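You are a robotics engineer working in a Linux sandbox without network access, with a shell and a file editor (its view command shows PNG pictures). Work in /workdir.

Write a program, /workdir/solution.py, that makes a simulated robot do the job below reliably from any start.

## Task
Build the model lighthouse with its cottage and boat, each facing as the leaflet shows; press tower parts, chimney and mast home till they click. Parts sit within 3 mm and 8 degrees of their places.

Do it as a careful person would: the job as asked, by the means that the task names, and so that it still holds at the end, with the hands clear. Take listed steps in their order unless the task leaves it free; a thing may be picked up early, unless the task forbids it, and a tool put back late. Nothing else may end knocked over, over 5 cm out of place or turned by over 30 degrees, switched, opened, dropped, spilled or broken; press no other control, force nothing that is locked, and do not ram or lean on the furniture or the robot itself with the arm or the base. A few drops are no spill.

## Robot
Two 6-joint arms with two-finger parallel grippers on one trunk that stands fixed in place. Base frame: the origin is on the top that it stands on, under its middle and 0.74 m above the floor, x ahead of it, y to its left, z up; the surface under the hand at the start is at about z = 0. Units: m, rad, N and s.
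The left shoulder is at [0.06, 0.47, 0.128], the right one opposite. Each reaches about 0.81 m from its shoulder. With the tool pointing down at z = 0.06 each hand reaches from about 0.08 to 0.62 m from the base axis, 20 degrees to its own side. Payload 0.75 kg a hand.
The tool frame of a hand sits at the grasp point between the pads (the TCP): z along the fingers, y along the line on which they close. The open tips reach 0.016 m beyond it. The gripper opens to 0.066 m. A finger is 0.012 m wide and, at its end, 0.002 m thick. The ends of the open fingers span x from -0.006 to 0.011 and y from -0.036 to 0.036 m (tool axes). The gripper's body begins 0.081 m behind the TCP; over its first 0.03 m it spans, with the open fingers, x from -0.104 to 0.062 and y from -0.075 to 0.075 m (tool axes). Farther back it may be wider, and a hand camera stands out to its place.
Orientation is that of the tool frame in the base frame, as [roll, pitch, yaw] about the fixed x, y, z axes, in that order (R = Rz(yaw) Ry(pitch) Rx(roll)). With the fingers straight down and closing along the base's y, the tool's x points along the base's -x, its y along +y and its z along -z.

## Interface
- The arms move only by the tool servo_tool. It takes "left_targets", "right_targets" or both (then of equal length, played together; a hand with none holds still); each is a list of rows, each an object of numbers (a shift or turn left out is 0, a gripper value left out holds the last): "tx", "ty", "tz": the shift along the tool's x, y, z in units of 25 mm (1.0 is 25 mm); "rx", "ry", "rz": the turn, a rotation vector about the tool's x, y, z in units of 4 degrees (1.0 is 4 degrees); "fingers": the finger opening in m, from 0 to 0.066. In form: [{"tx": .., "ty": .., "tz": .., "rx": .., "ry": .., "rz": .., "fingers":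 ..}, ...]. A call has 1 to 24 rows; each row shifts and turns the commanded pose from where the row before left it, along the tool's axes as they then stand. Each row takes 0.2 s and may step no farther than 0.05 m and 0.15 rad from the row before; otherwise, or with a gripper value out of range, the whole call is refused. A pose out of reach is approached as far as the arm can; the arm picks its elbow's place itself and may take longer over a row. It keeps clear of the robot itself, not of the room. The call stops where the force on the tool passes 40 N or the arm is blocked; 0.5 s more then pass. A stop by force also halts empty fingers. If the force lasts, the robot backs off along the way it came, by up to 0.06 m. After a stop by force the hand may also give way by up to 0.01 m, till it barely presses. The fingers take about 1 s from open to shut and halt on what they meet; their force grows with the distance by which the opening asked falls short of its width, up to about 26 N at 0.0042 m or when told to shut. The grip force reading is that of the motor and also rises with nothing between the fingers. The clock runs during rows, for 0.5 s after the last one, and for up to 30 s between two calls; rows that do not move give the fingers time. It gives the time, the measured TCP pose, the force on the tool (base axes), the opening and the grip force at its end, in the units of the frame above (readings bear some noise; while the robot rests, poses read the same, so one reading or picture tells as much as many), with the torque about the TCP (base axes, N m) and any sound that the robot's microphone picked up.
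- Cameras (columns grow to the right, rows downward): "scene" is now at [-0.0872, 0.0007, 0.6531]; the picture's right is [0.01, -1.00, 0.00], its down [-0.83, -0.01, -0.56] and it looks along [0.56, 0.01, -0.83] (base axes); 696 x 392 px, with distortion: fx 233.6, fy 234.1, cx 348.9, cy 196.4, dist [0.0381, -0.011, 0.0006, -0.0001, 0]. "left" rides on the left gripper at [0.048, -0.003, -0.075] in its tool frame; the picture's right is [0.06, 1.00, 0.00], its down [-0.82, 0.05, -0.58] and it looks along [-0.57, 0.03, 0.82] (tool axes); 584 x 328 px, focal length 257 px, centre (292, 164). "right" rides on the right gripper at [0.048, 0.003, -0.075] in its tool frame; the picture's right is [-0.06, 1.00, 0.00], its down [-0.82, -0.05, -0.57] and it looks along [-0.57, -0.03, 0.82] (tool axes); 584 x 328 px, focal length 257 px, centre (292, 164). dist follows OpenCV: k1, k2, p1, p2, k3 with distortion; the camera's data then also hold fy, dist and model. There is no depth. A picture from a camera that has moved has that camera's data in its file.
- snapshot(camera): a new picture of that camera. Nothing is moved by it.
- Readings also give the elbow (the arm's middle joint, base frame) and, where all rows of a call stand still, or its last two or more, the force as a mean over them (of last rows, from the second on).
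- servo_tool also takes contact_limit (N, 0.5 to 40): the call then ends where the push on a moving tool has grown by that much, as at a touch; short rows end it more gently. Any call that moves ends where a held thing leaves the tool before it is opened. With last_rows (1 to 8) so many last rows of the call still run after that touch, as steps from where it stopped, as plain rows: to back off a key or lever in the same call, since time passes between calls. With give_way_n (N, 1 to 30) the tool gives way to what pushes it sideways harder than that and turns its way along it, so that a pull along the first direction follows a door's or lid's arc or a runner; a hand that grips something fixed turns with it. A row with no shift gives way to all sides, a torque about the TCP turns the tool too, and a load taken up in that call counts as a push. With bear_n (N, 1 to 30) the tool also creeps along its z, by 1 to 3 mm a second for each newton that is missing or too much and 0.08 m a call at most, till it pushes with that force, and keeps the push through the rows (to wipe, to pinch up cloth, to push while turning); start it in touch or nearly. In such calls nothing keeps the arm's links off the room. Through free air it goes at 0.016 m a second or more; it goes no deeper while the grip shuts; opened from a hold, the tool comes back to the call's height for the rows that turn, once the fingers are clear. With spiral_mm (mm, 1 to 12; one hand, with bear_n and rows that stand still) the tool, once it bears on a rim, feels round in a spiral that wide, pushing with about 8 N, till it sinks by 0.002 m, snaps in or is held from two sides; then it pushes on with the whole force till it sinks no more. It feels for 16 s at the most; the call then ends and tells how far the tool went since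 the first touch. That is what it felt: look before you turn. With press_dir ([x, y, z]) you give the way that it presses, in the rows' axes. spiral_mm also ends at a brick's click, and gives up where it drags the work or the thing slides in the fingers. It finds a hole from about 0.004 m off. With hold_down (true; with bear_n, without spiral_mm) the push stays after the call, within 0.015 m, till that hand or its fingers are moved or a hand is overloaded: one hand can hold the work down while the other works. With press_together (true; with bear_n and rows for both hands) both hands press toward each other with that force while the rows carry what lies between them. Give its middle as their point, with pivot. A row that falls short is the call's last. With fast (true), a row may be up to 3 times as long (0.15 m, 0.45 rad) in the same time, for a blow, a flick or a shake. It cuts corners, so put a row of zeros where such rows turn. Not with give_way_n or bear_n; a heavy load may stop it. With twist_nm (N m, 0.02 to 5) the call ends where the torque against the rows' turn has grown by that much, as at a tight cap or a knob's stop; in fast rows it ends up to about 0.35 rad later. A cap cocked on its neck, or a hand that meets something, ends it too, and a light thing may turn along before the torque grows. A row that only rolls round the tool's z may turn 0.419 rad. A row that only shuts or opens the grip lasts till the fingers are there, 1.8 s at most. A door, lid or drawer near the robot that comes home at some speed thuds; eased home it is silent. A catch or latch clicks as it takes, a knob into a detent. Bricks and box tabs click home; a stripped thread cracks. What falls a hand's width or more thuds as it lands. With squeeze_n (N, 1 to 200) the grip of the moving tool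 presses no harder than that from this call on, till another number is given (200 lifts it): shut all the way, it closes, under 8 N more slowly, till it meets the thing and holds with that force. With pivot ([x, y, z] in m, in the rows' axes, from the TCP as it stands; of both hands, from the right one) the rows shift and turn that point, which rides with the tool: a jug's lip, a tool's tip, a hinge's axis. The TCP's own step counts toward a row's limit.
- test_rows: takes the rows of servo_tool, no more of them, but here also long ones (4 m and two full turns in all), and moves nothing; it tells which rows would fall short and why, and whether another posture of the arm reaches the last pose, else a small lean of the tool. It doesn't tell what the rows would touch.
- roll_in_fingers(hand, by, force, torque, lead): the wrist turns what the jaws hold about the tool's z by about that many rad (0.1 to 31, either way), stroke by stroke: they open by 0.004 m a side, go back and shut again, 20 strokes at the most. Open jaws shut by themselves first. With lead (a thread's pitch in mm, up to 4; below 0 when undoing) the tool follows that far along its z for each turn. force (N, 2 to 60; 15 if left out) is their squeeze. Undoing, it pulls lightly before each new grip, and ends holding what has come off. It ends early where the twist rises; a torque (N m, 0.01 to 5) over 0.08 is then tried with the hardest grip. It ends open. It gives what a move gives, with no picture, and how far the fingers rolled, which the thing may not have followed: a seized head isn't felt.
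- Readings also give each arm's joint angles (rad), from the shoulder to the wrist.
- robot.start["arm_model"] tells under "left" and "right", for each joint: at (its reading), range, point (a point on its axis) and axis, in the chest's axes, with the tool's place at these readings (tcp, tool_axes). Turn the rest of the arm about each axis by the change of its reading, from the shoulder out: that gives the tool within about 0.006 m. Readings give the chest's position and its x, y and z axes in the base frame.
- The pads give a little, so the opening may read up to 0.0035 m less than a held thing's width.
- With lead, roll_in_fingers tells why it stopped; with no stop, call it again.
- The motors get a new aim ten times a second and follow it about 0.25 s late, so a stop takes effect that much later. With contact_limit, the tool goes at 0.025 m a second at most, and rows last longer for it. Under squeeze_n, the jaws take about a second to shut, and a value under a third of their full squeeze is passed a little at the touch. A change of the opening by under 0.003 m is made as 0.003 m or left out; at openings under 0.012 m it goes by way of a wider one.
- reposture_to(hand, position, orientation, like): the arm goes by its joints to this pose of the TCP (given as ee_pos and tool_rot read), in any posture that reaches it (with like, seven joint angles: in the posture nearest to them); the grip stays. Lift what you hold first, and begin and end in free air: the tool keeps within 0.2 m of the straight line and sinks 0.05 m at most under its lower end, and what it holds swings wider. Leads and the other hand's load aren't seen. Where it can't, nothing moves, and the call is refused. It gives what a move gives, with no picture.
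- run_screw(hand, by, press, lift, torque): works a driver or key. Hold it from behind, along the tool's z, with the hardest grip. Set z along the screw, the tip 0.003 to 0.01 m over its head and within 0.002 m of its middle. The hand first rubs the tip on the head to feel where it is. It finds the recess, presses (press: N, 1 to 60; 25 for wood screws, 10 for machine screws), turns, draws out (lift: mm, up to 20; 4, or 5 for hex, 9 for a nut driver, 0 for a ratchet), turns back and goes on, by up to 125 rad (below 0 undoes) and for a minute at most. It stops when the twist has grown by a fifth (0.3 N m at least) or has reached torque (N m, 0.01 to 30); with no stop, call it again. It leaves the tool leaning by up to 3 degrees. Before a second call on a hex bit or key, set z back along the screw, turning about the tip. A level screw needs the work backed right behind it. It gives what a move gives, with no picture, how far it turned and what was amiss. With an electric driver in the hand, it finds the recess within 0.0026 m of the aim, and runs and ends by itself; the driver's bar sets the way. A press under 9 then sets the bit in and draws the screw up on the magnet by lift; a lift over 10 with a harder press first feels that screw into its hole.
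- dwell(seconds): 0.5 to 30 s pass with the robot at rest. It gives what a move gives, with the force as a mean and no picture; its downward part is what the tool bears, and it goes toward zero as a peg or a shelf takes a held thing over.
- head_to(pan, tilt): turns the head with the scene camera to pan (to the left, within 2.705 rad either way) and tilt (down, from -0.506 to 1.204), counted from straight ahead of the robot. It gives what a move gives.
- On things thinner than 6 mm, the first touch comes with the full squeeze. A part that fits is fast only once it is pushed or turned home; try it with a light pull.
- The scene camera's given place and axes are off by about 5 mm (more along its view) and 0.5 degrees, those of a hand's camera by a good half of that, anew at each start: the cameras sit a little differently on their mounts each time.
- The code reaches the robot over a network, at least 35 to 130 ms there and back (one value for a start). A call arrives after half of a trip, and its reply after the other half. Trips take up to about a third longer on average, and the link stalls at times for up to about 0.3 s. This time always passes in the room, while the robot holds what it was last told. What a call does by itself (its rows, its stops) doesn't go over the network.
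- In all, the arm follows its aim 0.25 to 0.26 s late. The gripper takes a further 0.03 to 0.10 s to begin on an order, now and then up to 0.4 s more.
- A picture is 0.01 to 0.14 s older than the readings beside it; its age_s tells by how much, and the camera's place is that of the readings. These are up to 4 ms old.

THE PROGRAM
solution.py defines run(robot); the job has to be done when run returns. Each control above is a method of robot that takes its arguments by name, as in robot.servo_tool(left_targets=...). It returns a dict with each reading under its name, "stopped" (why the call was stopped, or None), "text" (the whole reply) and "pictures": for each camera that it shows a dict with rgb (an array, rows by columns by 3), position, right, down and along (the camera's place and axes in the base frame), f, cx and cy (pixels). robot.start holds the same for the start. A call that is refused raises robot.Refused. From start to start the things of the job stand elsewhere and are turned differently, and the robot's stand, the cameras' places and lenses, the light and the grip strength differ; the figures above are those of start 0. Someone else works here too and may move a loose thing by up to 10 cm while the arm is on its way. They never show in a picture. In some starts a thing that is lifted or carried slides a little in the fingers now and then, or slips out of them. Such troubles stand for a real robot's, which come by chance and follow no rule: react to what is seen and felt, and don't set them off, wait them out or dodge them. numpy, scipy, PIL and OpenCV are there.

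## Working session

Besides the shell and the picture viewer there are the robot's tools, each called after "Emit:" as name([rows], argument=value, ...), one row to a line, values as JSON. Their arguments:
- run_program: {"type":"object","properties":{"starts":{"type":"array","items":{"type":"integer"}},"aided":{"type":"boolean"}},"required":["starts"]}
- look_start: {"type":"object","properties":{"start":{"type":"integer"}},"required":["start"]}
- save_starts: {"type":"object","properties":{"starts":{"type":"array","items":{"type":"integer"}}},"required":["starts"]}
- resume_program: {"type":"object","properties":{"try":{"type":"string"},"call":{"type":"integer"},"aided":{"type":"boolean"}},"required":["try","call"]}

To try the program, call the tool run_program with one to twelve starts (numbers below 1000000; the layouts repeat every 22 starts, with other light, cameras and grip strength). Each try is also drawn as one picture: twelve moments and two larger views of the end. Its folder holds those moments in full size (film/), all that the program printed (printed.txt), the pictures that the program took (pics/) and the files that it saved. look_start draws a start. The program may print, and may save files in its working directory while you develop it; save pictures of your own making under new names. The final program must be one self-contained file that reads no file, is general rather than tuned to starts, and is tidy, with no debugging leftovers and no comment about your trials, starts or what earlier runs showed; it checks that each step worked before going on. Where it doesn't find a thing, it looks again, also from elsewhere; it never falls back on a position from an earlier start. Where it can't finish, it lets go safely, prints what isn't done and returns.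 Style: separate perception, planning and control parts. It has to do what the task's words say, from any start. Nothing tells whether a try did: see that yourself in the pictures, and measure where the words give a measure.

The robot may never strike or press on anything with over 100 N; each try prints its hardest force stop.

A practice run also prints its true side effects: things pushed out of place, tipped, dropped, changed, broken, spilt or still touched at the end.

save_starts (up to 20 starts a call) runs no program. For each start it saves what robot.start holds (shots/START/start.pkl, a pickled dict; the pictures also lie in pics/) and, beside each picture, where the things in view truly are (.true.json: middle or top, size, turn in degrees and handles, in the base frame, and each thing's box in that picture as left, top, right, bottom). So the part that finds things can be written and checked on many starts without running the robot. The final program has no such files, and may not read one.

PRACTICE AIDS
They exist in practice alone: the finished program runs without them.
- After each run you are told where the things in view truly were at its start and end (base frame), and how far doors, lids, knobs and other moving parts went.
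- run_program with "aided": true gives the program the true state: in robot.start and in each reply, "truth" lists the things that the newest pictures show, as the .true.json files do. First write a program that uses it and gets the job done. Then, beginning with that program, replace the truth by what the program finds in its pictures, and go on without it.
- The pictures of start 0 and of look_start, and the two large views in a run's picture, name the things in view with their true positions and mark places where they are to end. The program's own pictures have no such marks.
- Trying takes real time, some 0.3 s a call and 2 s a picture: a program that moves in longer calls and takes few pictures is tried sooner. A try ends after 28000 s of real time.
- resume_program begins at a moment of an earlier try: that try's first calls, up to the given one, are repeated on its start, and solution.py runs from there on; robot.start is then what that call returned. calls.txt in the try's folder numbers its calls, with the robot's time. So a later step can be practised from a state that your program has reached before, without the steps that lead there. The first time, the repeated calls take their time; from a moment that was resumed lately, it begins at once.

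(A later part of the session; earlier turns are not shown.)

```bash
cd /workdir && cat src/70_arm.py src/90_job.py
```

```text
# ======================================================================================
# Control: one arm
# ======================================================================================

ROW_SHIFT, ROW_TURN = 0.025, 4 * DEG
LAG_RISING = np.array([3, -8, 0, 8, 7, 8]) * 0.001    # by so much the command leads a joint whose angle grows
LAG_FALLING = np.array([-3, -31, -12, -8, -7, -8]) * 0.001
LAG_RESTING = (LAG_RISING + LAG_FALLING) / 2
SHOULDER_SLACK = (-0.024, -0.009)    # a shoulder whose command leads it by anything between these stays put


class Arm:
    """Moves one soft arm, keeping track of the pose that it has been told to take."""

    def __init__(self, robot, world, side):
        self.robot, self.world, self.side, self.tool = robot, world, side, world.tools[side]
        self.command = reading(robot.start, side)
        self.aim = self.tool.joints    # where the joints are meant to be
        self.reply = robot.start

    def digest(self, reply):
        for side in SIDES:
            self.world.tools[side].note(joints_in(reply, side))
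            self.world.openings[side] = reply[side + "_opening"]
        self.reply = self.world.hear(reply)
        if reply["stopped"]:
            self.command, self.aim = reading(reply, self.side), self.tool.joints
            raise Trouble(reply["stopped"])

    def send(self, commands, fingers=None):
        """Plays commanded joint angles as rows."""
        poses = [self.command]
        for pose in forward(self.side, np.array(commands)):
            last, step = poses[-1], difference(pose, poses[-1])
            count = int(max(norm(step[:3]) / 0.048, norm(step[3:]) / 0.145)) + 1
            poses += [nudge(last, step * share) for share in np.arange(1, count + 1) / count]
        for first in range(0, len(poses) - 1, 24):
            batch = poses[first:first + 25]
            steps = [difference(inverse(last) @ pose, np.eye(4)) / np.repeat([ROW_SHIFT, ROW_TURN], 3) for last, pose in zip(batch, batch[1:])]
            rows = [dict(zip(("tx", "ty", "tz", "rx", "ry", "rz"), step.tolist())) for step in steps]
            if fingers is not None:
                rows[0]["fingers"] = float(np.clip(fingers, 0, WIDE_OPEN))
            reply = self.robot.servo_tool(**{self.side + "_targets": rows})
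            self.command = batch[-1]
            self.digest(reply)

    def sync(self, command):
        """Sets the command outright by the robot's own joint move, as rows only ever add to it."""
        pose = forward(self.side, command)
        try:
            reply = self.robot.reposture_to(hand=self.side, position=pose[:3, 3].tolist(), like=np.insert(command, 2, 0).tolist(),
                                            orientation=Rotation.from_matrix(pose[:3, :3]).as_euler("xyz").tolist())
        except self.robot.Refused:
            return
        self.command = pose
        self.digest(reply)

    def commanded(self):
        joints = backward(self.side, self.command)
        return joints if np.abs(joints - self.tool.joints).max() < 0.6 else self.tool.joints

    def sweep(self, start, end, pace, eased=False):
        """Commands along the straight line between two sets of joint angles, at most a pace apart."""
        if not np.isfinite(end).all():
            raise Trouble(f"the {self.side} arm can't reach so far")
        count = 1
        while True:
            shares = np.linspace(0, 1, count + 1)
            line = start + (end - start) * (shares - eased * np.sin(2 * np.pi * shares) / 9)[:, None]
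            poses = forward(self.side, line)
            steps = np.array([difference(after, before) for before, after in zip(poses, poses[1:])])
            excess = max(norm(steps[:, :3]).max() / pace, norm(steps[:, 3:]).max() / min(6 * pace, 0.14))
            if excess <= 1:
                return list(line[1:])
            count = max(count + 1, int(count * excess))

    def follow(self, path, pace=0.04):
        """Moves through sets of joint angles, leading each joint by what its friction will hold back."""
        commands, start = [self.commanded()], self.tool.joints
        for end in path:
            lag = np.where(np.abs(end - start) < 0.002, commands[-1] - start, np.where(end > start, LAG_RISING, LAG_FALLING))
            commands += self.sweep(commands[-1], start + lag, 0.03)
            commands += self.sweep(start + lag, end + lag, pace, eased=True)
            start = end
        self.aim = start
        self.send(commands[1:])

    def travel(self, goal):
        """Goes to these joint angles round whatever is in the way."""
        if not np.isfinite(goal).all():
            raise Trouble(f"the {self.side} arm can't reach so far")
        self.follow(plan_path(self.world, self.side, goal))
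        self.sync(self.commanded())

    def creep(self, aim):
        """A short step that also makes up for most of the error left by the last."""
        command = self.commanded() + aim - self.aim + 0.6 * (self.aim - self.tool.joints)
        way = aim[1] - self.tool.joints[1]
        if abs(way) > 0.003:
            command[1] = max(command[1], aim[1] + SHOULDER_SLACK[1]) if way > 0 else min(command[1], aim[1] + SHOULDER_SLACK[0])
        self.aim = aim
        self.command_to(command)

    def command_to(self, command):
        self.send(self.sweep(self.commanded(), command, 0.005))

    def relax(self):
        """Stops pushing, and stays where it is."""
        self.aim = self.tool.joints
        self.command_to(self.aim + LAG_RESTING)

    def force(self):
        return norm(np.array(self.reply[self.side + "_contact_force"]))

    def error(self):
        """How far the fingertips are from where they are meant to be."""
        return apply(self.tool.placed(), PAD / 2) - apply(self.tool.at(self.aim), PAD / 2)

    def grip(self, opening):
        self.send([self.commanded()] * 2, fingers=opening)

    def shoot(self):
        return self.world.take(self.world.hear(self.robot.snapshot(camera=self.side))["pictures"][self.side], self.side)


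class Stroke:
    """Lowers and lifts the tool by the shoulder, whose lag tells the force, while the waist and the wrist steer it sideways."""

    STEERING = [0, 1, 3, 4]
    BREAKAWAY = 0.006    # beyond the lag at which the shoulder comes to rest

    def __init__(self, arm):
        self.arm, self.stay = arm, arm.commanded()

    def matrix(self):
        return jacobian(self.arm.side, self.arm.tool.joints)[:3]

    def landing(self, point, height):
        """Where the shoulder takes a point of the tool when it lowers it to a height."""
        way = self.matrix()[:, 1]
        return (point + way * (height - point[2]) / way[2])[:2]

    def steer(self, shift):
        self.stay[self.STEERING] += np.linalg.pinv(self.matrix()[:, self.STEERING]) @ shift

    def send(self, lag, brace=0):
        command = self.stay + brace
        command[1] = self.arm.tool.joints[1] + lag
        self.arm.aim = self.arm.tool.joints
        self.arm.command_to(command)

    def push(self, force):
        """Sinks by a little, or pushes with this force. Friction holds the other joints against the first newtons."""
        per_newton = yielding(self.arm.side, self.arm.tool.joints, -UP)
        self.send(LAG_RISING[1] + self.BREAKAWAY + force * per_newton[1], max(force - 3, 0) * per_newton)

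    def lift(self, effort):
        self.send(LAG_FALLING[1] - effort * self.BREAKAWAY)
# ======================================================================================
# Control: the job
# ======================================================================================

MOST_STEPS = 14    # for one part


class Job:
    def __init__(self, robot):
        self.robot, self.world = robot, World(robot.start)
        self.arms = {side: Arm(robot, self.world, side) for side in SIDES}
        self.scout = Scout(robot, self.world, self.arms)
        self.handler, self.failed, self.steps = None, {kind: [] for kind in PARTS}, Counter()

    def pending(self):
        return [kind for kind in PARTS if not (self.world.knows(kind.name) and self.world.things[kind.name].home)]

    def attempt(self, action, *arguments):
        """Tells whether an action worked, and gets clear if it didn't."""
        try:
            action(*arguments)
            return True
        except (Trouble, self.robot.Refused) as trouble:
            print(trouble)
            if self.handler is not None:
                self.failed[self.handler.thing.kind].append(self.handler.move)
                with suppress(Trouble, self.robot.Refused):
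                    self.handler.back_off()
            return False

    def prepare(self):
        for arm in self.arms.values():
            arm.sync(arm.tool.joints + LAG_RESTING)
        self.scout.survey_table()
        self.scout.take_stock()

    def build(self):
        while self.pending():
            self.step(self.pending()[0])

    def step(self, kind):
        self.steps[kind] += 1
        if self.steps[kind] > MOST_STEPS:
            raise GiveUp(f"the {kind.name} can't be got into its place")
        self.attempt(self.advance, kind)
        if kind not in self.pending() and kind.clicks and not any(other.on == kind.name for other in PARTS):
            self.secure()

    def advance(self, kind):
        """Takes a part one move toward its place."""
        world, scout, handler = self.world, self.scout, self.handler
        if handler is not None and handler.holding():
            scout.find_fixtures()
            handler.move = plan_onward(world, handler.move, False)
            return handler.set_down()
        self.handler = None
        scout.find_fixtures()
        if kind.name in world.things and world.things[kind.name].suspect:
            scout.inspect(world.things[kind.name])
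        scout.find_missing()
        thing = world.things[kind.name]
        if thing.parent is not None and world.sits(thing) and not (kind.clicks and world.unclicked() >= 0):
            return scout.accept(thing)
        if thing.parent is None and not thing.examined and (kind.facings > 1 or not thing.upright() or self.steps[kind] > 1):
            scout.examine(thing)
            scout.find_missing()
        self.carry(thing)

    def carry(self, thing):
        seated = self.world.on_peg(thing)
        handler = self.handler = Handler(self.scout, plan_move(self.world, thing, self.failed[thing.kind]))
        handler.grasp()
        if seated and handler.thing is thing:
            return handler.finish()
        handler.lift()
        if handler.move.final:
            handler.move = plan_onward(self.world, handler.move, True)
        handler.fit() if handler.move.final else handler.set_down()

    def secure(self):
        """Presses on the tops of what has been built, the latest first, as long as a joint is undone."""
        world = self.world
        fitted = [world.things[kind.name] for kind in PARTS if kind not in self.pending()]
        tops = [thing for thing in fitted if thing.kind.clicks and not any(other.parent is thing for other in fitted)]
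        for thing in 2 * [thing for thing in tops[::-1] if thing.name != "beacon" or thing is fitted[-1]]:
            if world.unclicked() > 0 and thing.home:
                self.handler = None
                self.attempt(self.carry, thing)


def run(robot):
    job = Job(robot)
    job.prepare()
    job.build()
```

```bash
cd /workdir && python3 dev/sm.py 024_start1; python3 dev/sm.py 024_start2
```

```text
# 024_start1
  2 survey_table  
  38 examine foot   0.66 m313 True err[1.4 -1.8 0.2] yaw -1 tilt 0/0
  41 foot R20 > 20 x1 p15  snap [-0.3 0.1 0.4 | -0.2 -0.2 0.0]
  96 wrr R20 > 19 x1 p18  snap [-0.1 -0.1 -0.2 | -0.0 -0.0 0.0]
  158 wwr R30 > 30 x1 p12  holde@165:.24! snap [-0.1 -0.2 0.2 | -0.5 0.2 0.0]
  213 nrr R25 > 25 x1 p9  snap [-0.2 -0.2 -0.1 | 0.2 -0.3 0.0]
  264 nwr R30 > 29 x1 p12  snap [-0.0 -0.0 0.2 | -0.2 0.2 -0.0]
  320 gallery R35 > 35 x1 p33  pop pop snap,snap pop snap [0.1 0.1 0.3 | 0.4 -0.3 -0.0] owed 1
  420 beacon R35   [T421 there is no free path for the right arm]
  421 back off  
  422 examine beacon   0.59 0.73 True err[-1.1 2.9 -1.1] tilt 0/7
  429 beacon R47 > 44 x1 p33  pop snap pop snap pop snap pop snap [0.2 -0.1 -0.4 | 0.6 -0.4 0.0] owed 2
  524 beacon R45 x0 p33  pop snap pop snap pop snap pop snap pop snap pop [-0.0 -0.2 -0.4 | 0.9 -0.7 0.0] owed 3
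  603 beacon R45 x0 p33  snap pop snap pop snap pop snap pop snap pop snap NOSIT[1.9 1.4 -0.4 | 4.4 -5.5 0.0] [T677 the beacon doesn't sit in its place]
  677 back off  
  678 inspect beacon   True [-0.2 -0.6 -0.7 | 0.7 -2.6 0.0]
  687 beacon R58 x0 p33  pop snap pop snap pop snap pop snap [-0.4 -0.4 -1.0 | 0.6 -0.7 -0.0] owed 2
  771 beacon R55 x0 p33  pop snap pop snap pop snap pop snap pop snap pop snap [-0.4 -0.3 -1.0 | 0.4 -0.6 -0.0] owed 2
  845 beacon R55 x0 p33  pop snap pop snap pop snap pop snap pop snap pop snap pop snap [-0.3 -0.4 -1.0 | 0.5 -0.4 -0.0] owed 2
  920 glass R40 > 40 x2 p33  snap pop snap pop snap pop snap pop snap [-0.2 -0.2 -0.3 | -0.3 0.1 0.0] owed 2
  1027 dome R40 > 40 x1 p33  snap pop snap pop snap pop snap,pop pop pop,snap snap pop snap glass@1120:.06 galle@1120:.12 dome@1120:.01! [T1120 the dome doesn't sit in its place]
  1120 back off  
  1121 inspect dome   glass@1125:.01! galle@1125:.20 nwr@1125:.29 nrr@1125:.02 glass@1130:.12! galle@1130:.03 nwr@1130:.00 False [-0.0 0.0 6.4 | -0.0 -0.0 -0.0]
  1130 search ['dome']   thud,thud wwr@1135:.06! nrr@1135:.01! wwr@1140:.24! nrr@1140:.01! nrr@1145:.04!
  1166 examine dome   0.42 0.42 False
  1182 examine dome   0.42 0.42 False
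  1198 examine dome   0.42 0.42 False
  1217 examine dome   0.42 0.42 False
  1237 examine dome   0.42 0.42 False
  1252 examine dome   0.42 0.42 False
  1268 examine dome   0.42 0.46 True err[88.1 69.6 -3.3] tilt 89/91
  1280 dome R-36 > 55 x1 p33  dome@1285:.39 dome@1288:.37 dome@1292:.38 dome@1297:.38 dome@1305:.31 dome@1308:.34 glass@1308:.01! dome@1313:.36 glass@1313:.06! dome@1316:.32 glass@1316:.06! snap pop snap galle@1390:.24 nwr@1390:.30 [-0.0 0.0 -0.0 | -0.0 -0.0 -0.0] owed 2
  1390 dome R50   dome@1394:.02 dome@1397:.03! dome@1401:.12! EXC SystemError: dev cap
# 024_start2
  2 survey_table  
  38 examine glass   0.66 True err[0.9 -2.3 -0.1] tilt 0/0
  41 search ['gallery']  
  55 examine gallery   0.42 0.42 False
  76 examine gallery   0.67 True err[0.5 -1.5 -0.4] tilt 0/0
  79 examine foot   0.68 m399 True err[-0.2 -2.1 0.2] yaw -3 tilt 0/0
  82 foot R15 > 15 x1 p9  snap [-0.3 -0.1 0.4 | -0.1 -0.3 0.0]
  137 wrr R15   holde@141:.12! wrr@141:.00! [T141 the wrr isn't where it was]
  141 back off  
  142 search ['wrr']  
  145 examine wrr   0.76 True err[-1.0 -1.8 0.1] tilt 0/0
  148 wrr R25   [T172 stopped in row 9 (right hand): the held thing left the tool; the comma]
  172 back off  
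  179 search ['wrr']  
  183 examine wrr   0.77 True err[-0.8 -2.5 0.2] tilt 0/0
  186 wrr R5 > 5 x1 p6  snap [-0.2 -0.1 -0.3 | -0.1 -0.4 0.0]
  244 wwr R20 > 20 x1 p24  snap [-0.1 -0.1 0.2 | -0.4 0.3 -0.0]
  300 nrr R15 > 15 x1 p6  snap,pop snap [-0.3 -0.2 -0.2 | 0.2 -0.3 0.0]
  356 nwr R20 > 20 x1 p12  snap [-0.1 -0.1 0.3 | -0.3 0.1 -0.0]
  409 gallery R25 > 25 x1 p9  pop snap,snap [0.2 0.1 0.0 | 0.3 -0.4 0.0]
  461 beacon R25 > 23 x1 p33  pop snap [T519 stopped in row 1 (right hand): the force on the tool passed its limit ] snap pop [0.3 -0.1 0.1 | 0.2 -0.6 0.0] owed 2
  542 beacon R30 x0 p33  NOSIT[0.7 0.0 1.7 | 4.0 -5.4 0.0] [T617 the beacon doesn't sit in its place]
  617 back off  
  618 inspect beacon   True [0.8 0.4 -0.7 | 1.9 -0.9 0.0]
  625 beacon R42   [T643 the fingers don't get hold of the beacon]
  643 back off  
  650 beacon R25 x0 p33  [0.4 -0.2 0.1 | -0.0 -0.4 0.0] owed 2
  722 beacon R50 x0 p33  [-0.4 -0.3 -0.7 | 0.4 -0.7 0.0] owed 2
  808 beacon R50 x0 p33  NOSIT[1.4 1.7 -0.3 | 5.6 -3.8 0.0] [T891 the beacon doesn't sit in its place]
  891 back off  
  892 inspect beacon   True [-0.1 -0.5 0.1 | -0.5 0.3 -0.0]
  899 beacon R30 x0 p33  [0.3 -0.4 -0.1 | 0.2 -0.6 0.0] owed 2
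  977 beacon R30 x0 p33  NOSIT[0.7 0.6 1.0 | 3.9 -5.8 0.0] [T1057 the beacon doesn't sit in its place]
  1057 back off  
  1058 inspect beacon   True [-0.5 0.6 0.0 | 0.7 0.9 -0.0]
  1065 beacon R40 x0 p33  [-0.1 0.2 -0.3 | 0.2 -0.9 -0.0] owed 2
  1154 beacon R40 x0 p33  [-0.0 0.2 -0.3 | 0.5 -0.8 0.0] owed 2
  1237 beacon R40 x0 p33  [0.1 -0.0 -0.3 | 0.6 -0.7 0.0] owed 2
  1311 glass R30 > 30 x5 p0  EXC SystemError: dev cap
```

```bash
cd /workdir && cat src/55_world.py src/80_scout.py; cat dev/x_trace.py
```

```text
# ======================================================================================
# Perception: the world
# ======================================================================================

def reading(reply, side):
    return frame(reply[side + "_ee_pos"], Rotation.from_euler("xyz", reply[side + "_tool_rot"]).as_matrix())


def joints_in(reply, side):
    """The joint angles; the pose is read more finely than the joints are."""
    coarse, fine = np.delete(reply[side + "_joint angles"], 2), backward(side, reading(reply, side))
    return fine if np.abs(fine - coarse).max() < 0.03 else coarse


@dataclass(eq=False)
class Shot:
    """A hand camera's picture with the state of its arm."""
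    view: View
    side: str
    joints: np.ndarray
    qualities: dict = field(default_factory=dict)    # of the fit of each thing
    absent: list = field(default_factory=list)       # the things that should show plainly, but don't

    def sight(self, target):
        return unit(target - self.view.pose[:3, 3])


class Ground:
    """A map of the table: how far each place is from its edge, and from clutter that lies on it."""

    CELL, CLUTTER_TOP = 0.005, 0.15

    def __init__(self):
        self.low = WORKSPACE[0] - WORKSPACE[1] - 0.2
        self.shape = np.rint(2 * (WORKSPACE[1] + 0.2) / self.CELL).astype(int)
        self.inland, self.room = np.ones(self.shape), np.ones(self.shape)

    def survey(self, view, things, middle):
        """Maps the table that has these things on it and reaches to the middle."""
        places = np.pad(np.moveaxis(np.indices(self.shape), 0, -1) * self.CELL + self.low, ((0, 0), (0, 0), (0, 1)))
        pixels = view.pixels(places)
        seen = view.lookup(view.usable, pixels)
        known = seen & view.lookup(view.cover([apply(thing.placed(), thing.kind.mesh.hull) for thing in things], 2), pixels)
        tones = view.lookup(view.tones(), pixels) - PALETTE["table"][:3]
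        bare = opened(seen & (norm(tones / (0.12, 0.16, 1)) < 1), 3)
        regions = cv2.connectedComponents((bare | known).astype("u1"))[1]
        low = view.lookup(view.cover([apply(thing.placed(), thing.kind.mesh.hull) for thing in things if thing.kind.mesh.high[2] < 0.02]), pixels)
        cells = np.argwhere((regions == regions[self.cells(middle[None])]) & (bare | low))
        table = cv2.fillConvexPoly(np.zeros(self.shape, "u1"), cv2.convexHull(cells[:, ::-1].astype("i4")), 1)
        self.inland = cv2.distanceTransform(table, cv2.DIST_L2, 5) * self.CELL
        own = (np.min([norm(places - SHOULDER[side]) for side in SIDES], 0) < 0.24) | (places[..., 0] < 0.15)
        clutter = opened((self.inland > 0) & seen & ~bare & ~known & ~own, 13)
        clutter |= np.abs(places[..., 1]) > WORKSPACE[1, 1] + 0.12
        self.room = np.minimum(cv2.distanceTransform((~clutter).astype("u1"), cv2.DIST_L2, 5) * self.CELL, 1)

    def cells(self, points):
        return tuple(np.clip(np.rint((points[:, :2] - self.low) / self.CELL).astype(int), 0, self.shape - 1).T)

    def distance(self, points):
        """How far points are from the table and the clutter on it."""
        return np.minimum(points[:, 2], np.hypot(self.room[self.cells(points)], np.maximum(points[:, 2] - self.CLUTTER_TOP, 0)))

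    def firm(self, points, margin):
        return self.inland[self.cells(points)] > margin


def opened(mask, width):
    """The parts of a mask that are at least so many cells wide."""
    return cv2.morphologyEx(mask.astype("u1"), cv2.MORPH_OPEN, cv2.getStructuringElement(cv2.MORPH_ELLIPSE, (width, width))) > 0


class World:
    """What is known about the things on the table, the arms and their cameras."""

    def __init__(self, start):
        self.belief, self.things, self.ground = Belief(), {}, Ground()
        self.tools = {side: Tool(self.belief, side, joints_in(start, side)) for side in SIDES}
        self.openings = {side: start[side + "_opening"] for side in SIDES}
        self.clicks = 0    # the joints that have been heard to snap home, less those that have popped out again
        self.mounts = {side: inverse(reading(start, side)) @ View(start["pictures"][side]).pose for side in SIDES}
        self.cameras = {side: Node(self.belief, self.mounts[side], MOUNT_DOUBT, self.tools[side]) for side in SIDES}

    def put(self, name, kind, pose, covariance, beside=None):
        """Enters a thing, or gives a known one a fresh place. The covariance may be relative to another node."""
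        if name not in self.things:
            self.things[name] = Thing(self.belief, name, kind, pose, covariance)
        thing = self.things[name]
        thing.pose, thing.parent, thing.lost = pose if beside is None else inverse(beside.placed()) @ pose, beside, False
        self.belief.reset(thing.slots, np.zeros((6, 6)))
        self.belief.attach(thing, None, covariance)
        return thing

    def loosen(self, thing, noise):
        """Allows for a thing having shifted by so much (base frame)."""
        self.belief.attach(thing, thing.parent, noise)

    def hear(self, reply):
        sounds = reply.get("heard") or ""
        self.clicks += sounds.count("snap") - sounds.count("pop")
        return reply

    def unclicked(self):
        """How many of the parts that are in their places still have to click."""
        return sum(thing.home and thing.kind.clicks for thing in self.things.values()) - self.clicks

    def present(self):
        return [thing for thing in self.things.values() if thing.known()]

    def knows(self, name):
        return name in self.things and self.things[name].known()

    def held(self, side):
        return [thing for thing in self.present() if thing.parent is self.tools[side]]

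    def near(self, place, reach):
        """The things within reach of a place, nearest first."""
        distances = {thing: norm(thing.middle() - place) - thing.kind.mesh.radius for thing in self.present()}
        return sorted((thing for thing in distances if distances[thing] < reach), key=distances.get)

    def seat(self, kind):
        """Where a piece belongs."""
        return self.things[kind.on].placed() @ frame(np.array(kind.seat) * MM)

    def own_seat(self, thing):
        """Of the poses in which a piece sits in its place, the one nearest to how it is turned now."""
        kind = thing.kind
        seats = self.seat(kind) @ frame(rotation=turn(2, np.arange(0, 360, 1 if kind.round else 360 / kind.fold) * DEG))
        if kind.reversible:
            seats = np.r_[seats, seats @ frame(2 * kind.mesh.middle, turn(1, np.pi))]
        return seats[(seats[:, :3, :3] * thing.placed()[:3, :3]).sum((1, 2)).argmax()]

    def misfit(self, thing):
        """How far the lower end of a piece is from its place, and how far the piece is tilted and turned."""
        place, seat = self.seat(thing.kind)[:3, 3], self.own_seat(thing)
        return np.r_[apply(thing.placed() @ inverse(seat), place) - place, difference(thing.placed(), seat)[3:]]

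    def sits(self, thing, height=2.6 * MM):
        """Whether a piece is on its peg, no more than so high over its place."""
        miss = self.misfit(thing)
        return norm(miss[:2]) < 2.8 * MM and miss[2] < height and norm(miss[3:5]) < 6 * DEG and abs(miss[5]) < 7.5 * DEG

    def on_peg(self, thing):
        return self.sits(thing, (thing.kind.depth - 2) * MM)

    def reseat(self, thing, height, covariance):
        """Supposes a piece to be at a height over its place."""
        support = self.things[thing.kind.on]
        thing.pose, thing.parent = inverse(support.placed()) @ shifted(self.own_seat(thing), UP * height), support
        thing.lost = False
        self.belief.reset(thing.slots, covariance)

    def floor(self, points):
        """The height of the table, tray or island under points."""
        heights = np.zeros(len(points))
        for thing in self.present():
            for pose, half, _ in thing.kind.solids if thing.kind.name in ("tray", "island") else ():
                inside = (np.abs(apply(inverse(thing.placed() @ pose), points)[:, :2]) < half[:2]).all(1)
                heights = np.maximum(heights, (pose[2, 3] + half[2]) * inside * (half[:2].min() > 0.02))
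        return heights

    def bodies(self, without=None):
        return [(thing.kind.mesh, thing.placed()) for thing in self.present() if thing is not without]

    def take(self, picture, side):
        """Makes a shot of a hand camera's picture, with the fingers masked."""
        view, tool = View(picture), self.tools[side]
        joints = backward(side, view.pose @ inverse(self.mounts[side]))
        if np.abs(joints - tool.joints).max() < 0.05:
            tool.note(joints)
        view.pose = self.cameras[side].placed()
        view.usable &= ~view.cover([apply(tool.placed(), cloud) for cloud in finger_hulls(self.openings[side])], 2)
        return Shot(view, side, tool.joints)

    def views(self, shots):
        """The views of shots, placed by what is now known about the arms."""
        for shot in shots:
            shot.view.pose = self.tools[shot.side].at(shot.joints) @ self.cameras[shot.side].pose
        return [shot.view for shot in shots]

    def match(self, view, camera, thing, slack=0):
        """Fits a thing in a view. Gives None if it is out of sight."""
        pose, matrix = self.belief.relative(thing, camera)
        bodies = [(thing.kind.mesh, pose)] + self.bodies(thing)
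        outline = view.outline(bodies)
        if outline is None or len(outline.points) * outline.gap < 30 or outline.share < 0.2:
            return None
        prior = matrix @ self.belief.covariance @ matrix.T + view.bias(thing.kind.mesh, pose, outline) + slack
        fit = register(view, bodies, prior, outline)
        if fit is None:
            return None
        colours = colour_match(view, [(thing.kind.mesh, fit.pose)] + bodies[1:])
        found = Match(matrix, prior, difference(fit.pose, pose), fit.information, fit.quality * min(colours / 0.45, 1),
                     outline.share)
        if surprise(found.step, prior) > 30:
            found.quality = 0.0
        return found

    def sight(self, shot, thing, slack=None):
        """Fits a thing in a shot and learns from it; slack is how far it may have been shifted since it was last seen.

        Gives the quality of the fit, or None if the thing is out of sight.
        """
        view, camera = shot.view, self.cameras[shot.side]
        view.pose = camera.placed()
        found = self.match(view, camera, thing)
        if found is None:
            return None
        freer = None if slack is None else self.match(view, camera, thing, slack)
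        if freer and freer.quality > max(found.quality - 0.03, GOOD_FIT) and surprise(freer.step, found.prior) > 14:
            self.loosen(thing, slack)
            found = self.match(view, camera, thing) or found
        if found.quality > GOOD_FIT:
            self.belief.absorb(found.matrix, found.prior, found.step, found.information)
            view.pose = camera.placed()
        shot.qualities[thing.name] = found.quality
        if found.quality < POOR_FIT and found.share > 0.45:
            shot.absent.append(thing)
        return found.quality


@dataclass
class Match:
    matrix: np.ndarray          # how the thing's pose, judged from the camera, depends on the state
    prior: np.ndarray
    step: np.ndarray            # from the expected pose to the one that fits
    information: np.ndarray
    quality: float
    share: float                # how much of the thing's edges is in sight


def surprise(step, covariance):
    return step @ np.linalg.solve(covariance, step)


MOUNT_DOUBT = spread(1.6 * MM, 0.25 * DEG)
GOOD_FIT, POOR_FIT = 0.4, 0.25
# ======================================================================================
# Control: looking around
# ======================================================================================

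HEAD_POSES = ((0, 0.9), (0.3, 0.75), (-0.3, 0.75), (0, 1.15), (0, 0.55))    # pan and tilt
SEARCH_PLACES = ((0.62, 0.25), (0.65, 0.05), (0.42, 0.3), (0.38, 0.05), (0.42, -0.3), (0.62, -0.3), (0.65, -0.1),
                 (0.5, 0.5), (0.25, 0.2), (0.25, -0.2), (0.5, -0.5))
STANDINGS = ((0.2, spread(1.5 * MM, 3 * DEG)), (1, spread(3 * MM, 7 * DEG)), (1, spread(6 * MM, 18 * DEG)))    # share of the peg's height, doubt
FACING_EVIDENCE = 150    # in pixels times log odds
PARKED = np.array([0.0, -0.25, 1.55, 0, 1.3, 0])


def oblique_and_new(target, shots, slant=35 * DEG, fronts=np.zeros((1, 3))):
    """Rates lines of sight: best are those at a slant, well apart from the earlier shots' and against the fronts."""
    earlier = np.reshape([shot.sight(target) for shot in shots], (-1, 3))

    def merit(sights):
        apart = np.arccos(np.clip(sights @ earlier.T, -1, 1)).min(1, initial=1.2)
        return 3 * apart - ((np.arccos(-sights[:, 2]) - slant) / (18 * DEG)) ** 2 + 9 * np.maximum(-sights @ fronts.T, 0).mean(1)
    return merit


class Scout:
    """Takes the cameras where they are needed, and keeps the world up to date."""

    def __init__(self, robot, world, arms):
        self.robot, self.world, self.arms = robot, world, arms
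        self.blanks = {kind: [] for kind in PARTS}    # places where a close look didn't find a part

    def park(self, side):
        if np.abs(self.arms[side].tool.joints - PARKED).max() > 0.15:
            self.arms[side].travel(PARKED)

    def call(self, side):
        """Gives an arm the table to itself."""
        if not self.world.held(OTHER[side]):
            self.park(OTHER[side])
        return self.arms[side]

    def overview(self, pan, tilt):
        self.world.hear(self.robot.head_to(pan=pan, tilt=tilt))
        return View(self.world.hear(self.robot.snapshot(camera="scene"))["pictures"]["scene"])

    def spot(self, view, kind, names, allowed):
        """Looks for large things of one kind in a picture of the whole table."""
        world = self.world
        for guess in [] if all(map(world.knows, names)) else guess_places(world, [view], kind, [np.eye(4)], allowed, len(names) + 1):
            wanted = [name for name in names if not world.knows(name)]
            if wanted and guess.score > 0.38 and not any(clashes(guess, thing) for thing in world.present()):
                world.put(wanted[0], kind, guess.pose, resting_doubt(kind, guess.pose, 10 * MM, 1.5 * DEG))
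        return all(map(world.knows, names))

    def survey_table(self):
        """Finds the leaflet's stand, gets the arms out of the picture, and finds the island, the trays and any clutter."""
        world = self.world
        for pose in HEAD_POSES:
            if world.knows("leaflet") or self.spot(self.overview(*pose), KINDS["leaflet"], ["leaflet"], lambda places: places[:, 0] < 0.45):
                break
        for side in SIDES:
            self.park(side)
        for pose in HEAD_POSES:
            view = self.overview(*pose)
            if self.spot(view, KINDS["island"], ["island"], in_workspace):
                complete = self.spot(view, KINDS["tray"], ["first tray", "second tray"], lambda places: world.ground.firm(places, 0.05))
< truncated lines 301-323 >
...           arm.travel(plan[1])
            return arm
        return None

    def survey_kit(self):
        """Looks at the island and the trays with both hands, which also shows where the hands truly are."""
        world, shots = self.world, []
        for side in SIDES:
            fixtures = [thing for thing in world.present() if thing.kind.name in ("island", "tray")]
            for thing in fixtures:
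                if thing.kind.name == "island" or thing.placed()[1, 3] * SHOULDER[side][1] > 0:
                    target, earlier = thing.placed()[:3, 3], []
                    for _ in range(2):
                        arm = self.visit([side], target, 0.16 + 0.85 * thing.kind.mesh.radius, oblique_and_new(target, earlier))
                        if arm is not None:
                            earlier.append(self.look(arm, [thing] + [other for other in fixtures if other is not thing]))
                    shots += earlier
        return shots

    def landmarks(self, place, but=None):
        """The known things around a place by which a camera can tell where it is, the island first."""
        things = [thing for thing in self.world.near(place, 0.13) if thing is not but and thing.kind.name != "leaflet"]
        return [self.world.things["island"]] + things[:7]

    def audit(self, shot):
        """Marks the loose things that a shot should show, but doesn't, as lost. Gives those that matter."""
        gone = [thing for thing in shot.absent if thing.parent is None]
        for thing in gone:
            thing.lost = True
        return [thing for thing in gone if thing.kind.on or thing.kind.large]

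    def possible(self, kind, places):
        """Whether a part is worth looking for at these places."""
        blanks = np.reshape(self.blanks[kind], (-1, 1, 3))
        reach = np.min([norm((places - SHOULDER[side])[:, :2]) for side in SIDES], 0)
        return self.world.ground.firm(places, 0) & (reach > 0.22) & (norm((places - blanks)[..., :2]) > 0.02).all(0)

    def take_stock(self):
        """Finds all parts; those that aren't clear from afar get a closer look."""
        world = self.world
        for thing, score in identify(world, world.views(self.survey_kit()), first_rests, self.possible, (0.55, 0.4)).items():
            if score < 0.55:
                self.examine(thing)
        self.search(first_rests)
        for thing in world.present():
            if thing.kind.stand and thing.upright():
                place = thing.placed()[:3, 3] * (1, 1, 0)
                world.put(thing.kind.stand, KINDS[thing.kind.stand], frame(place + UP * world.floor(place[None])), spread(MM, DEG), thing)

    def examine(self, thing):
        """Looks at a loose piece from close by till it is clear how it lies and faces, or that it isn't there."""
        world, kind, shots, fronts, place = self.world, thing.kind, [], np.zeros((1, 3)), thing.middle()
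        for _ in range(5):
            arm = self.visit(SIDES, place, 0.15, oblique_and_new(place, shots, 40 * DEG, fronts))
            if arm is None:
                break
            shots.append(self.look(arm, self.landmarks(place, thing)))
            if len(shots) <= 2:
                score = recognise(world, world.views(shots), thing, place)
                if thing.lost or (len(shots) == 1 and (score < 0.6 or not thing.upright())):
                    continue
            elif thing.lost:
                break
            clear = True
            if kind.facings > 1 and thing.upright():
                poses, scores = facings(world, world.views(shots), thing)
                likely = poses[scores > -FACING_EVIDENCE]
                thing.pose, fronts = poses[scores.argmax()], -likely[:, :3, 1]
                clear = (likely[:, :3, 0] @ thing.pose[:3, 0]).min() > np.cos(12 * DEG)
            if (world.sight(shots[-1], thing) or 0) > GOOD_FIT and clear:
                break
        thing.examined = not thing.lost
        if thing.lost:
            self.blanks[kind].append(place)

    def inspect(self, thing):
        """Looks from two sides how a piece stands at its place. It is lost if it isn't there."""
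        world, shots, place = self.world, [], self.world.own_seat(thing)[:3, 3]
        thing.lost, thing.suspect, thing.home = True, False, False
        for _ in range(2):
            arm = self.visit(SIDES, place, 0.17, oblique_and_new(place, shots, 60 * DEG))
            if arm is None:
                break
            shots.append(self.look(arm, self.landmarks(place)))
            for height, doubt in STANDINGS if thing.lost else ():
                world.reseat(thing, height * thing.kind.depth * MM, doubt)
                thing.lost = (world.sight(shots[-1], thing) or 0) < GOOD_FIT
                if not thing.lost:
                    break
            else:
                world.sight(shots[-1], thing) if thing.known() else None
        thing.examined = not thing.lost

    def accept(self, thing):
        """Enters that a piece sits in its place."""
        world, support = self.world, self.world.things[thing.kind.on]
        play = (0.15 * DEG, 0.15 * DEG, 1.5 * DEG) if thing.kind.clicks else (0.3 * DEG, 0.3 * DEG, 3 * DEG)
        world.belief.measure(thing, support, world.own_seat(thing), np.linalg.inv(spread(0.3 * MM, play)))
        thing.home, thing.suspect = True, False

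    def search(self, resting):
        """Looks for the missing parts: around the places where they were last seen, and then all over the table."""
        world, shots, lasts, visits = self.world, [], {}, Counter()
        places = [np.array([x, y, 0]) for x, y in SEARCH_PLACES]
        while places:
            missing = [kind for kind in PARTS if not world.knows(kind.name)]
            if not missing:
                return
            for kind in missing:
                if kind.name in world.things and not self.blanks[kind]:
                    lasts.setdefault(kind, world.things[kind.name].middle() * (1, 1, 0))
            kind = min(missing, key=lambda kind: visits[kind] + 3 * (kind not in lasts))
            places.sort(key=lambda place: norm(place - lasts.get(kind, place)))
            target = lasts[kind] if kind in lasts and visits[kind] < 3 else places.pop(0)
            visits[kind] += 1
            arm = self.visit(SIDES, target, 0.26, oblique_and_new(target, shots[-2:], 25 * DEG))
            if arm is not None:
                shots.append(self.look(arm, self.landmarks(target)))
                self.audit(shots[-1])
                self.find_fixtures()
                thresholds = (0.5, 0.2) if len(shots) > 1 else (0.6,)
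                for thing in identify(world, world.views(shots[-2:]), resting, self.possible, thresholds):
                    self.examine(thing)

    def find_fixtures(self):
        """Finds the island and the trays again if any of them has been moved."""
        moved = [thing for thing in self.world.things.values() if thing.lost and thing.kind.large]
        if moved:
            self.survey_table()
        for thing in moved:
            target, shots = thing.middle(), []
            for _ in range(2 * thing.known()):
                arm = self.visit(SIDES, target, 0.3, oblique_and_new(target, shots))
                if arm is not None:
                    shots.append(self.look(arm, [thing] + self.landmarks(target)))
            if not thing.known():
                del self.world.things[thing.name]

    def find_missing(self):
        self.find_fixtures()
        for _ in range(2):
            self.blanks = {kind: [] for kind in PARTS}
            self.search(rests)
        for kind in PARTS:
            if not self.world.knows(kind.name):
                raise GiveUp(f"the {kind.name} isn't to be found")
# tracing wrapper round the real program: log.txt (details), short prints, overlay pictures v###.jpg, checkpoints ck####.pkl
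exec(open('/workdir/dev/aid.py').read())
import sys,pickle,time,traceback,os,io
LOG=open('log.txt','w',buffering=1)
def log(*a): print(*a,file=LOG)
CAP=globals().get('CAP',1700); CAP_S=globals().get('CAP_S',4000); T0=time.time(); RESUME=globals().get('RESUME'); HOOK=globals().get('HOOK')
class Spy:
    def __init__(s,robot):
        s.robot,s.start,s.Refused,s.truth,s.n,s.log=robot,robot.start,robot.Refused,{},0,[]; s.see(robot.start)
    def see(s,r):
        for t in r.get('truth') or []:
            if t['name'] in TRUE: s.truth[TRUE[t['name']]]=dict(t,n=s.n)
    def __getattr__(s,name):
        def call(**kw):
            if s.n>CAP or time.time()-T0>CAP_S: raise SystemError('dev cap')
            try: r=getattr(s.robot,name)(**kw)
            except s.Refused as e: log('REFUSED',s.n,name,e); s.log.append((name,kw,None)); raise
            s.n+=1; s.see(r); s.log.append((name,kw,{k:v for k,v in r.items() if k!='text'} if KEEP else None))
            if r.get('stopped') or r.get('heard'): log('  !!',s.n,(r.get('stopped') or '')[:150],r.get('heard',''))
            return r
        return call
KEEP=True; SPY=None
class Pk(pickle.Pickler):
    def persistent_id(s,o):
        if isinstance(o,Kind): return 'kind:'+o.name
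        if isinstance(o,Spy): return 'robot:'
        if isinstance(o,type) and globals().get(o.__name__) is o and o.__name__ not in('Counter','Rotation'): return 'class:'+o.__name__
class Upk(pickle.Unpickler):
    def persistent_load(s,p):
        a,b=p.split(':'); return KINDS[b] if a=='kind' else SPY if a=='robot' else globals()[b]
def checkpoint(job):
    with open('ck%04d.pkl'%SPY.n,'wb') as f: Pk(f).dump(job)
def short(n): return n if ' ' not in n else ''.join(x[0] for x in n.split())
def wrap_method(cls,name,before=None,after=None):
    f=getattr(cls,name)
    def g(self,*a,**k):
        if before: before(self,*a,**k)
        r=f(self,*a,**k)
        if after: after(self,r,*a,**k)
        return r
    setattr(cls,name,g)
def true_rel(w,name):
    """error of the estimate, judged from the island"""
    T=SPY.truth
    if name not in T or T[name]['n']!=SPY.n or 'island' not in T: return ''
    k=KINDS[name]; P=inverse(w.things['island'].placed())@w.things[name].placed(); Q=inverse(true_pose(T['island']))
    e=apply(P,k.mesh.middle)-apply(Q,T[name]['centre'])
    if isinstance(w.things[name].parent,Tool) and k.on!='island' and k.on in T and T[k.on]['n']==SPY.n and w.things[k.on].home:
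        e=e-(apply(inverse(w.things['island'].placed()),w.things[k.on].middle())-apply(Q,T[k.on]['centre']))
    return ' err[%s]'%' '.join('%.1f'%v for v in true_pose(T['island'])[:3,:3]@e/MM)+(' yaw %.0f'%np.degrees(wrap(heading(P)-heading(Q)-T[name]['yaw']*DEG)))*(not k.round)+' tilt %d/%.0f'%(T[name]['tilt'],np.degrees(np.arccos(np.clip(P[2,2],-1,1))))
FOCUS=[None]
def after_look(s,shot,arm,things,shifted=()):
    w=s.world; f=FOCUS[0]
    log('  look',SPY.n,arm.side[0],' '.join('%s %.2f%s'%(short(k)[:5],v,'!'*(w.things[k] in shot.absent)) for k,v in shot.qualities.items()),true_rel(w,f.name) if f is not None and not f.lost else '')
    B=w.bodies(); cv2.imwrite('v%04d.jpg'%SPY.n,label(draw(shot.view,B,[i for i,t in enumerate(w.present()) if t.name in shot.qualities],s=1.5),'%d %s'%(SPY.n,f.name if f else '')),[1,88])
wrap_method(Scout,'look',after=after_look)
def state(arm,tag):
    r=arm.reply; s=arm.side; f=FOCUS[0]; w=arm.world; x=''
    if f is not None and f.parent is arm.tool and w.knows(f.kind.on):
        m=w.misfit(f); d=m[:3]/MM
        if norm(d)<60: x=' rel[%.1f %.1f %.1f] tilt %.1f'%(*d,norm(m[3:5])/DEG)
    log('   ',SPY.n,tag,'e[%.1f %.1f %.1f]'%tuple(arm.error()/MM),'lag',' '.join('%d'%v for v in (arm.commanded()-arm.tool.joints)*1e3),'F %.0f %.0f %.0f'%tuple(r[s+'_contact_force']),'op %.1f'%(r[s+'_opening']/MM),x)
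wrap_method(Arm,'creep',after=lambda a,r,*x,**k:state(a,'creep' if k.get('upright',True) else 'lower'))
wrap_method(Arm,'command_to',after=lambda a,r,*x:state(a,'cmd') if sys._getframe(2).f_code.co_name not in('creep','send') else 0)
wrap_method(Arm,'grip',after=lambda a,r,*x:state(a,'grip'))
wrap_method(Arm,'travel',after=lambda a,r,*x:state(a,'travel'))
def begin(tag):
    def f(h,*a):
        FOCUS[0]=h.thing; m=h.move; T=(m.source if tag=='pick' else m.target)@m.hold.tool
        log('==',SPY.n,tag,h.thing.name,m.side,'exact' if m.hold.exact else 'pinch','w%.0f'%(m.hold.width/MM),'lean %.0f'%np.degrees(np.arctan2(-T[2,0],-T[2,2])),'at',T[:3,3].round(3),'q',h.arm.tool.joints_for(T).round(2))
    return f
for nm in('grasp','fit','set_down'): wrap_method(Handler,nm,before=begin('pick' if nm=='grasp' else nm))
wrap_method(Handler,'back_off',before=lambda h:log('==',SPY.n,'back off'))
wrap_method(Handler,'press',after=lambda h,r,*a:log('  pressed',r))
wrap_method(World,'sits',after=lambda w,r,t,*a:0 if a else log('  sits',t.name,r,six(w.misfit(t))))
wrap_method(Scout,'accept',before=lambda s,t:log('  accept',six(s.world.misfit(t)),'owed',s.world.unclicked()+t.kind.clicks))
def ins(s,t): FOCUS[0]=t; log('==',SPY.n,'inspect',t.name)
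wrap_method(Scout,'inspect',before=ins,after=lambda s,r,t:log('  examined',t.examined,six(s.world.misfit(t))))
wrap_method(Stroke,'push',after=lambda s,r,f:state(s.arm,('press%d' if sys._getframe(2).f_code.co_name=='press' else 'lower%d')%f))
wrap_method(Stroke,'lift',after=lambda s,r,f:state(s.arm,'lift'))
def ex(s,t,*a): FOCUS[0]=t; log('==',SPY.n,'examine',t.name,t.middle().round(3))
wrap_method(Scout,'examine',before=ex,after=lambda s,r,t,*a:log('  examined',t.examined,true_rel(s.world,t.name) if t.examined else ''))
def se(s,*a):
    m=[k.name for k in PARTS if not s.world.knows(k.name)]
    if m: log('==',SPY.n,'search',m)
wrap_method(Scout,'search',before=se)
wrap_method(Scout,'survey_table',before=lambda s:log('==',SPY.n,'survey_table'))
wrap_method(Job,'step',before=lambda j,k:checkpoint(j))
_identify=identify
def identify(*a):
    r=_identify(*a); log('  identified',' '.join('%s %.2f'%(short(t.name),v) for t,v in r.items())); return r
_recognise=recognise
def recognise(w,v,t,p):
    r=_recognise(w,v,t,p); log('  recognised %.2f'%r,not t.lost); return r
_facings=facings
def facings(*a):
    P,sc=_facings(*a); far=np.abs(wrap((np.arange(len(sc))-sc.argmax())*2*np.pi/len(sc)))>.22; log('  facings best',sc.argmax(),'margin %.0f'%-sc[far].max()); return P,sc
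_init=Trouble.__init__
def init(self,*a): _init(self,*a); log('TROUBLE',SPY.n,str(self)[:200])
Trouble.__init__=init
if RESUME:
    def _resume(job,robot):
        job.__dict__.update(Upk(open('/workdir/runs/%s/ck%04d.pkl'%RESUME,'rb')).load().__dict__); SPY.n=RESUME[1]; job.prepare=lambda:job.__dict__.pop('prepare')
    Job.__init__=_resume
if HOOK: HOOK()
_run=run
def run(robot):
    global SPY
    SPY=Spy(robot); t=time.time()
    try: _run(SPY)
    except Exception: log(traceback.format_exc()); print(traceback.format_exc()[-300:])
    finally:
        print('calls',SPY.n,'real %.0f'%(time.time()-t))
        if KEEP: pickle.dump((SPY.start,SPY.log),open('log.pkl','wb'))
```

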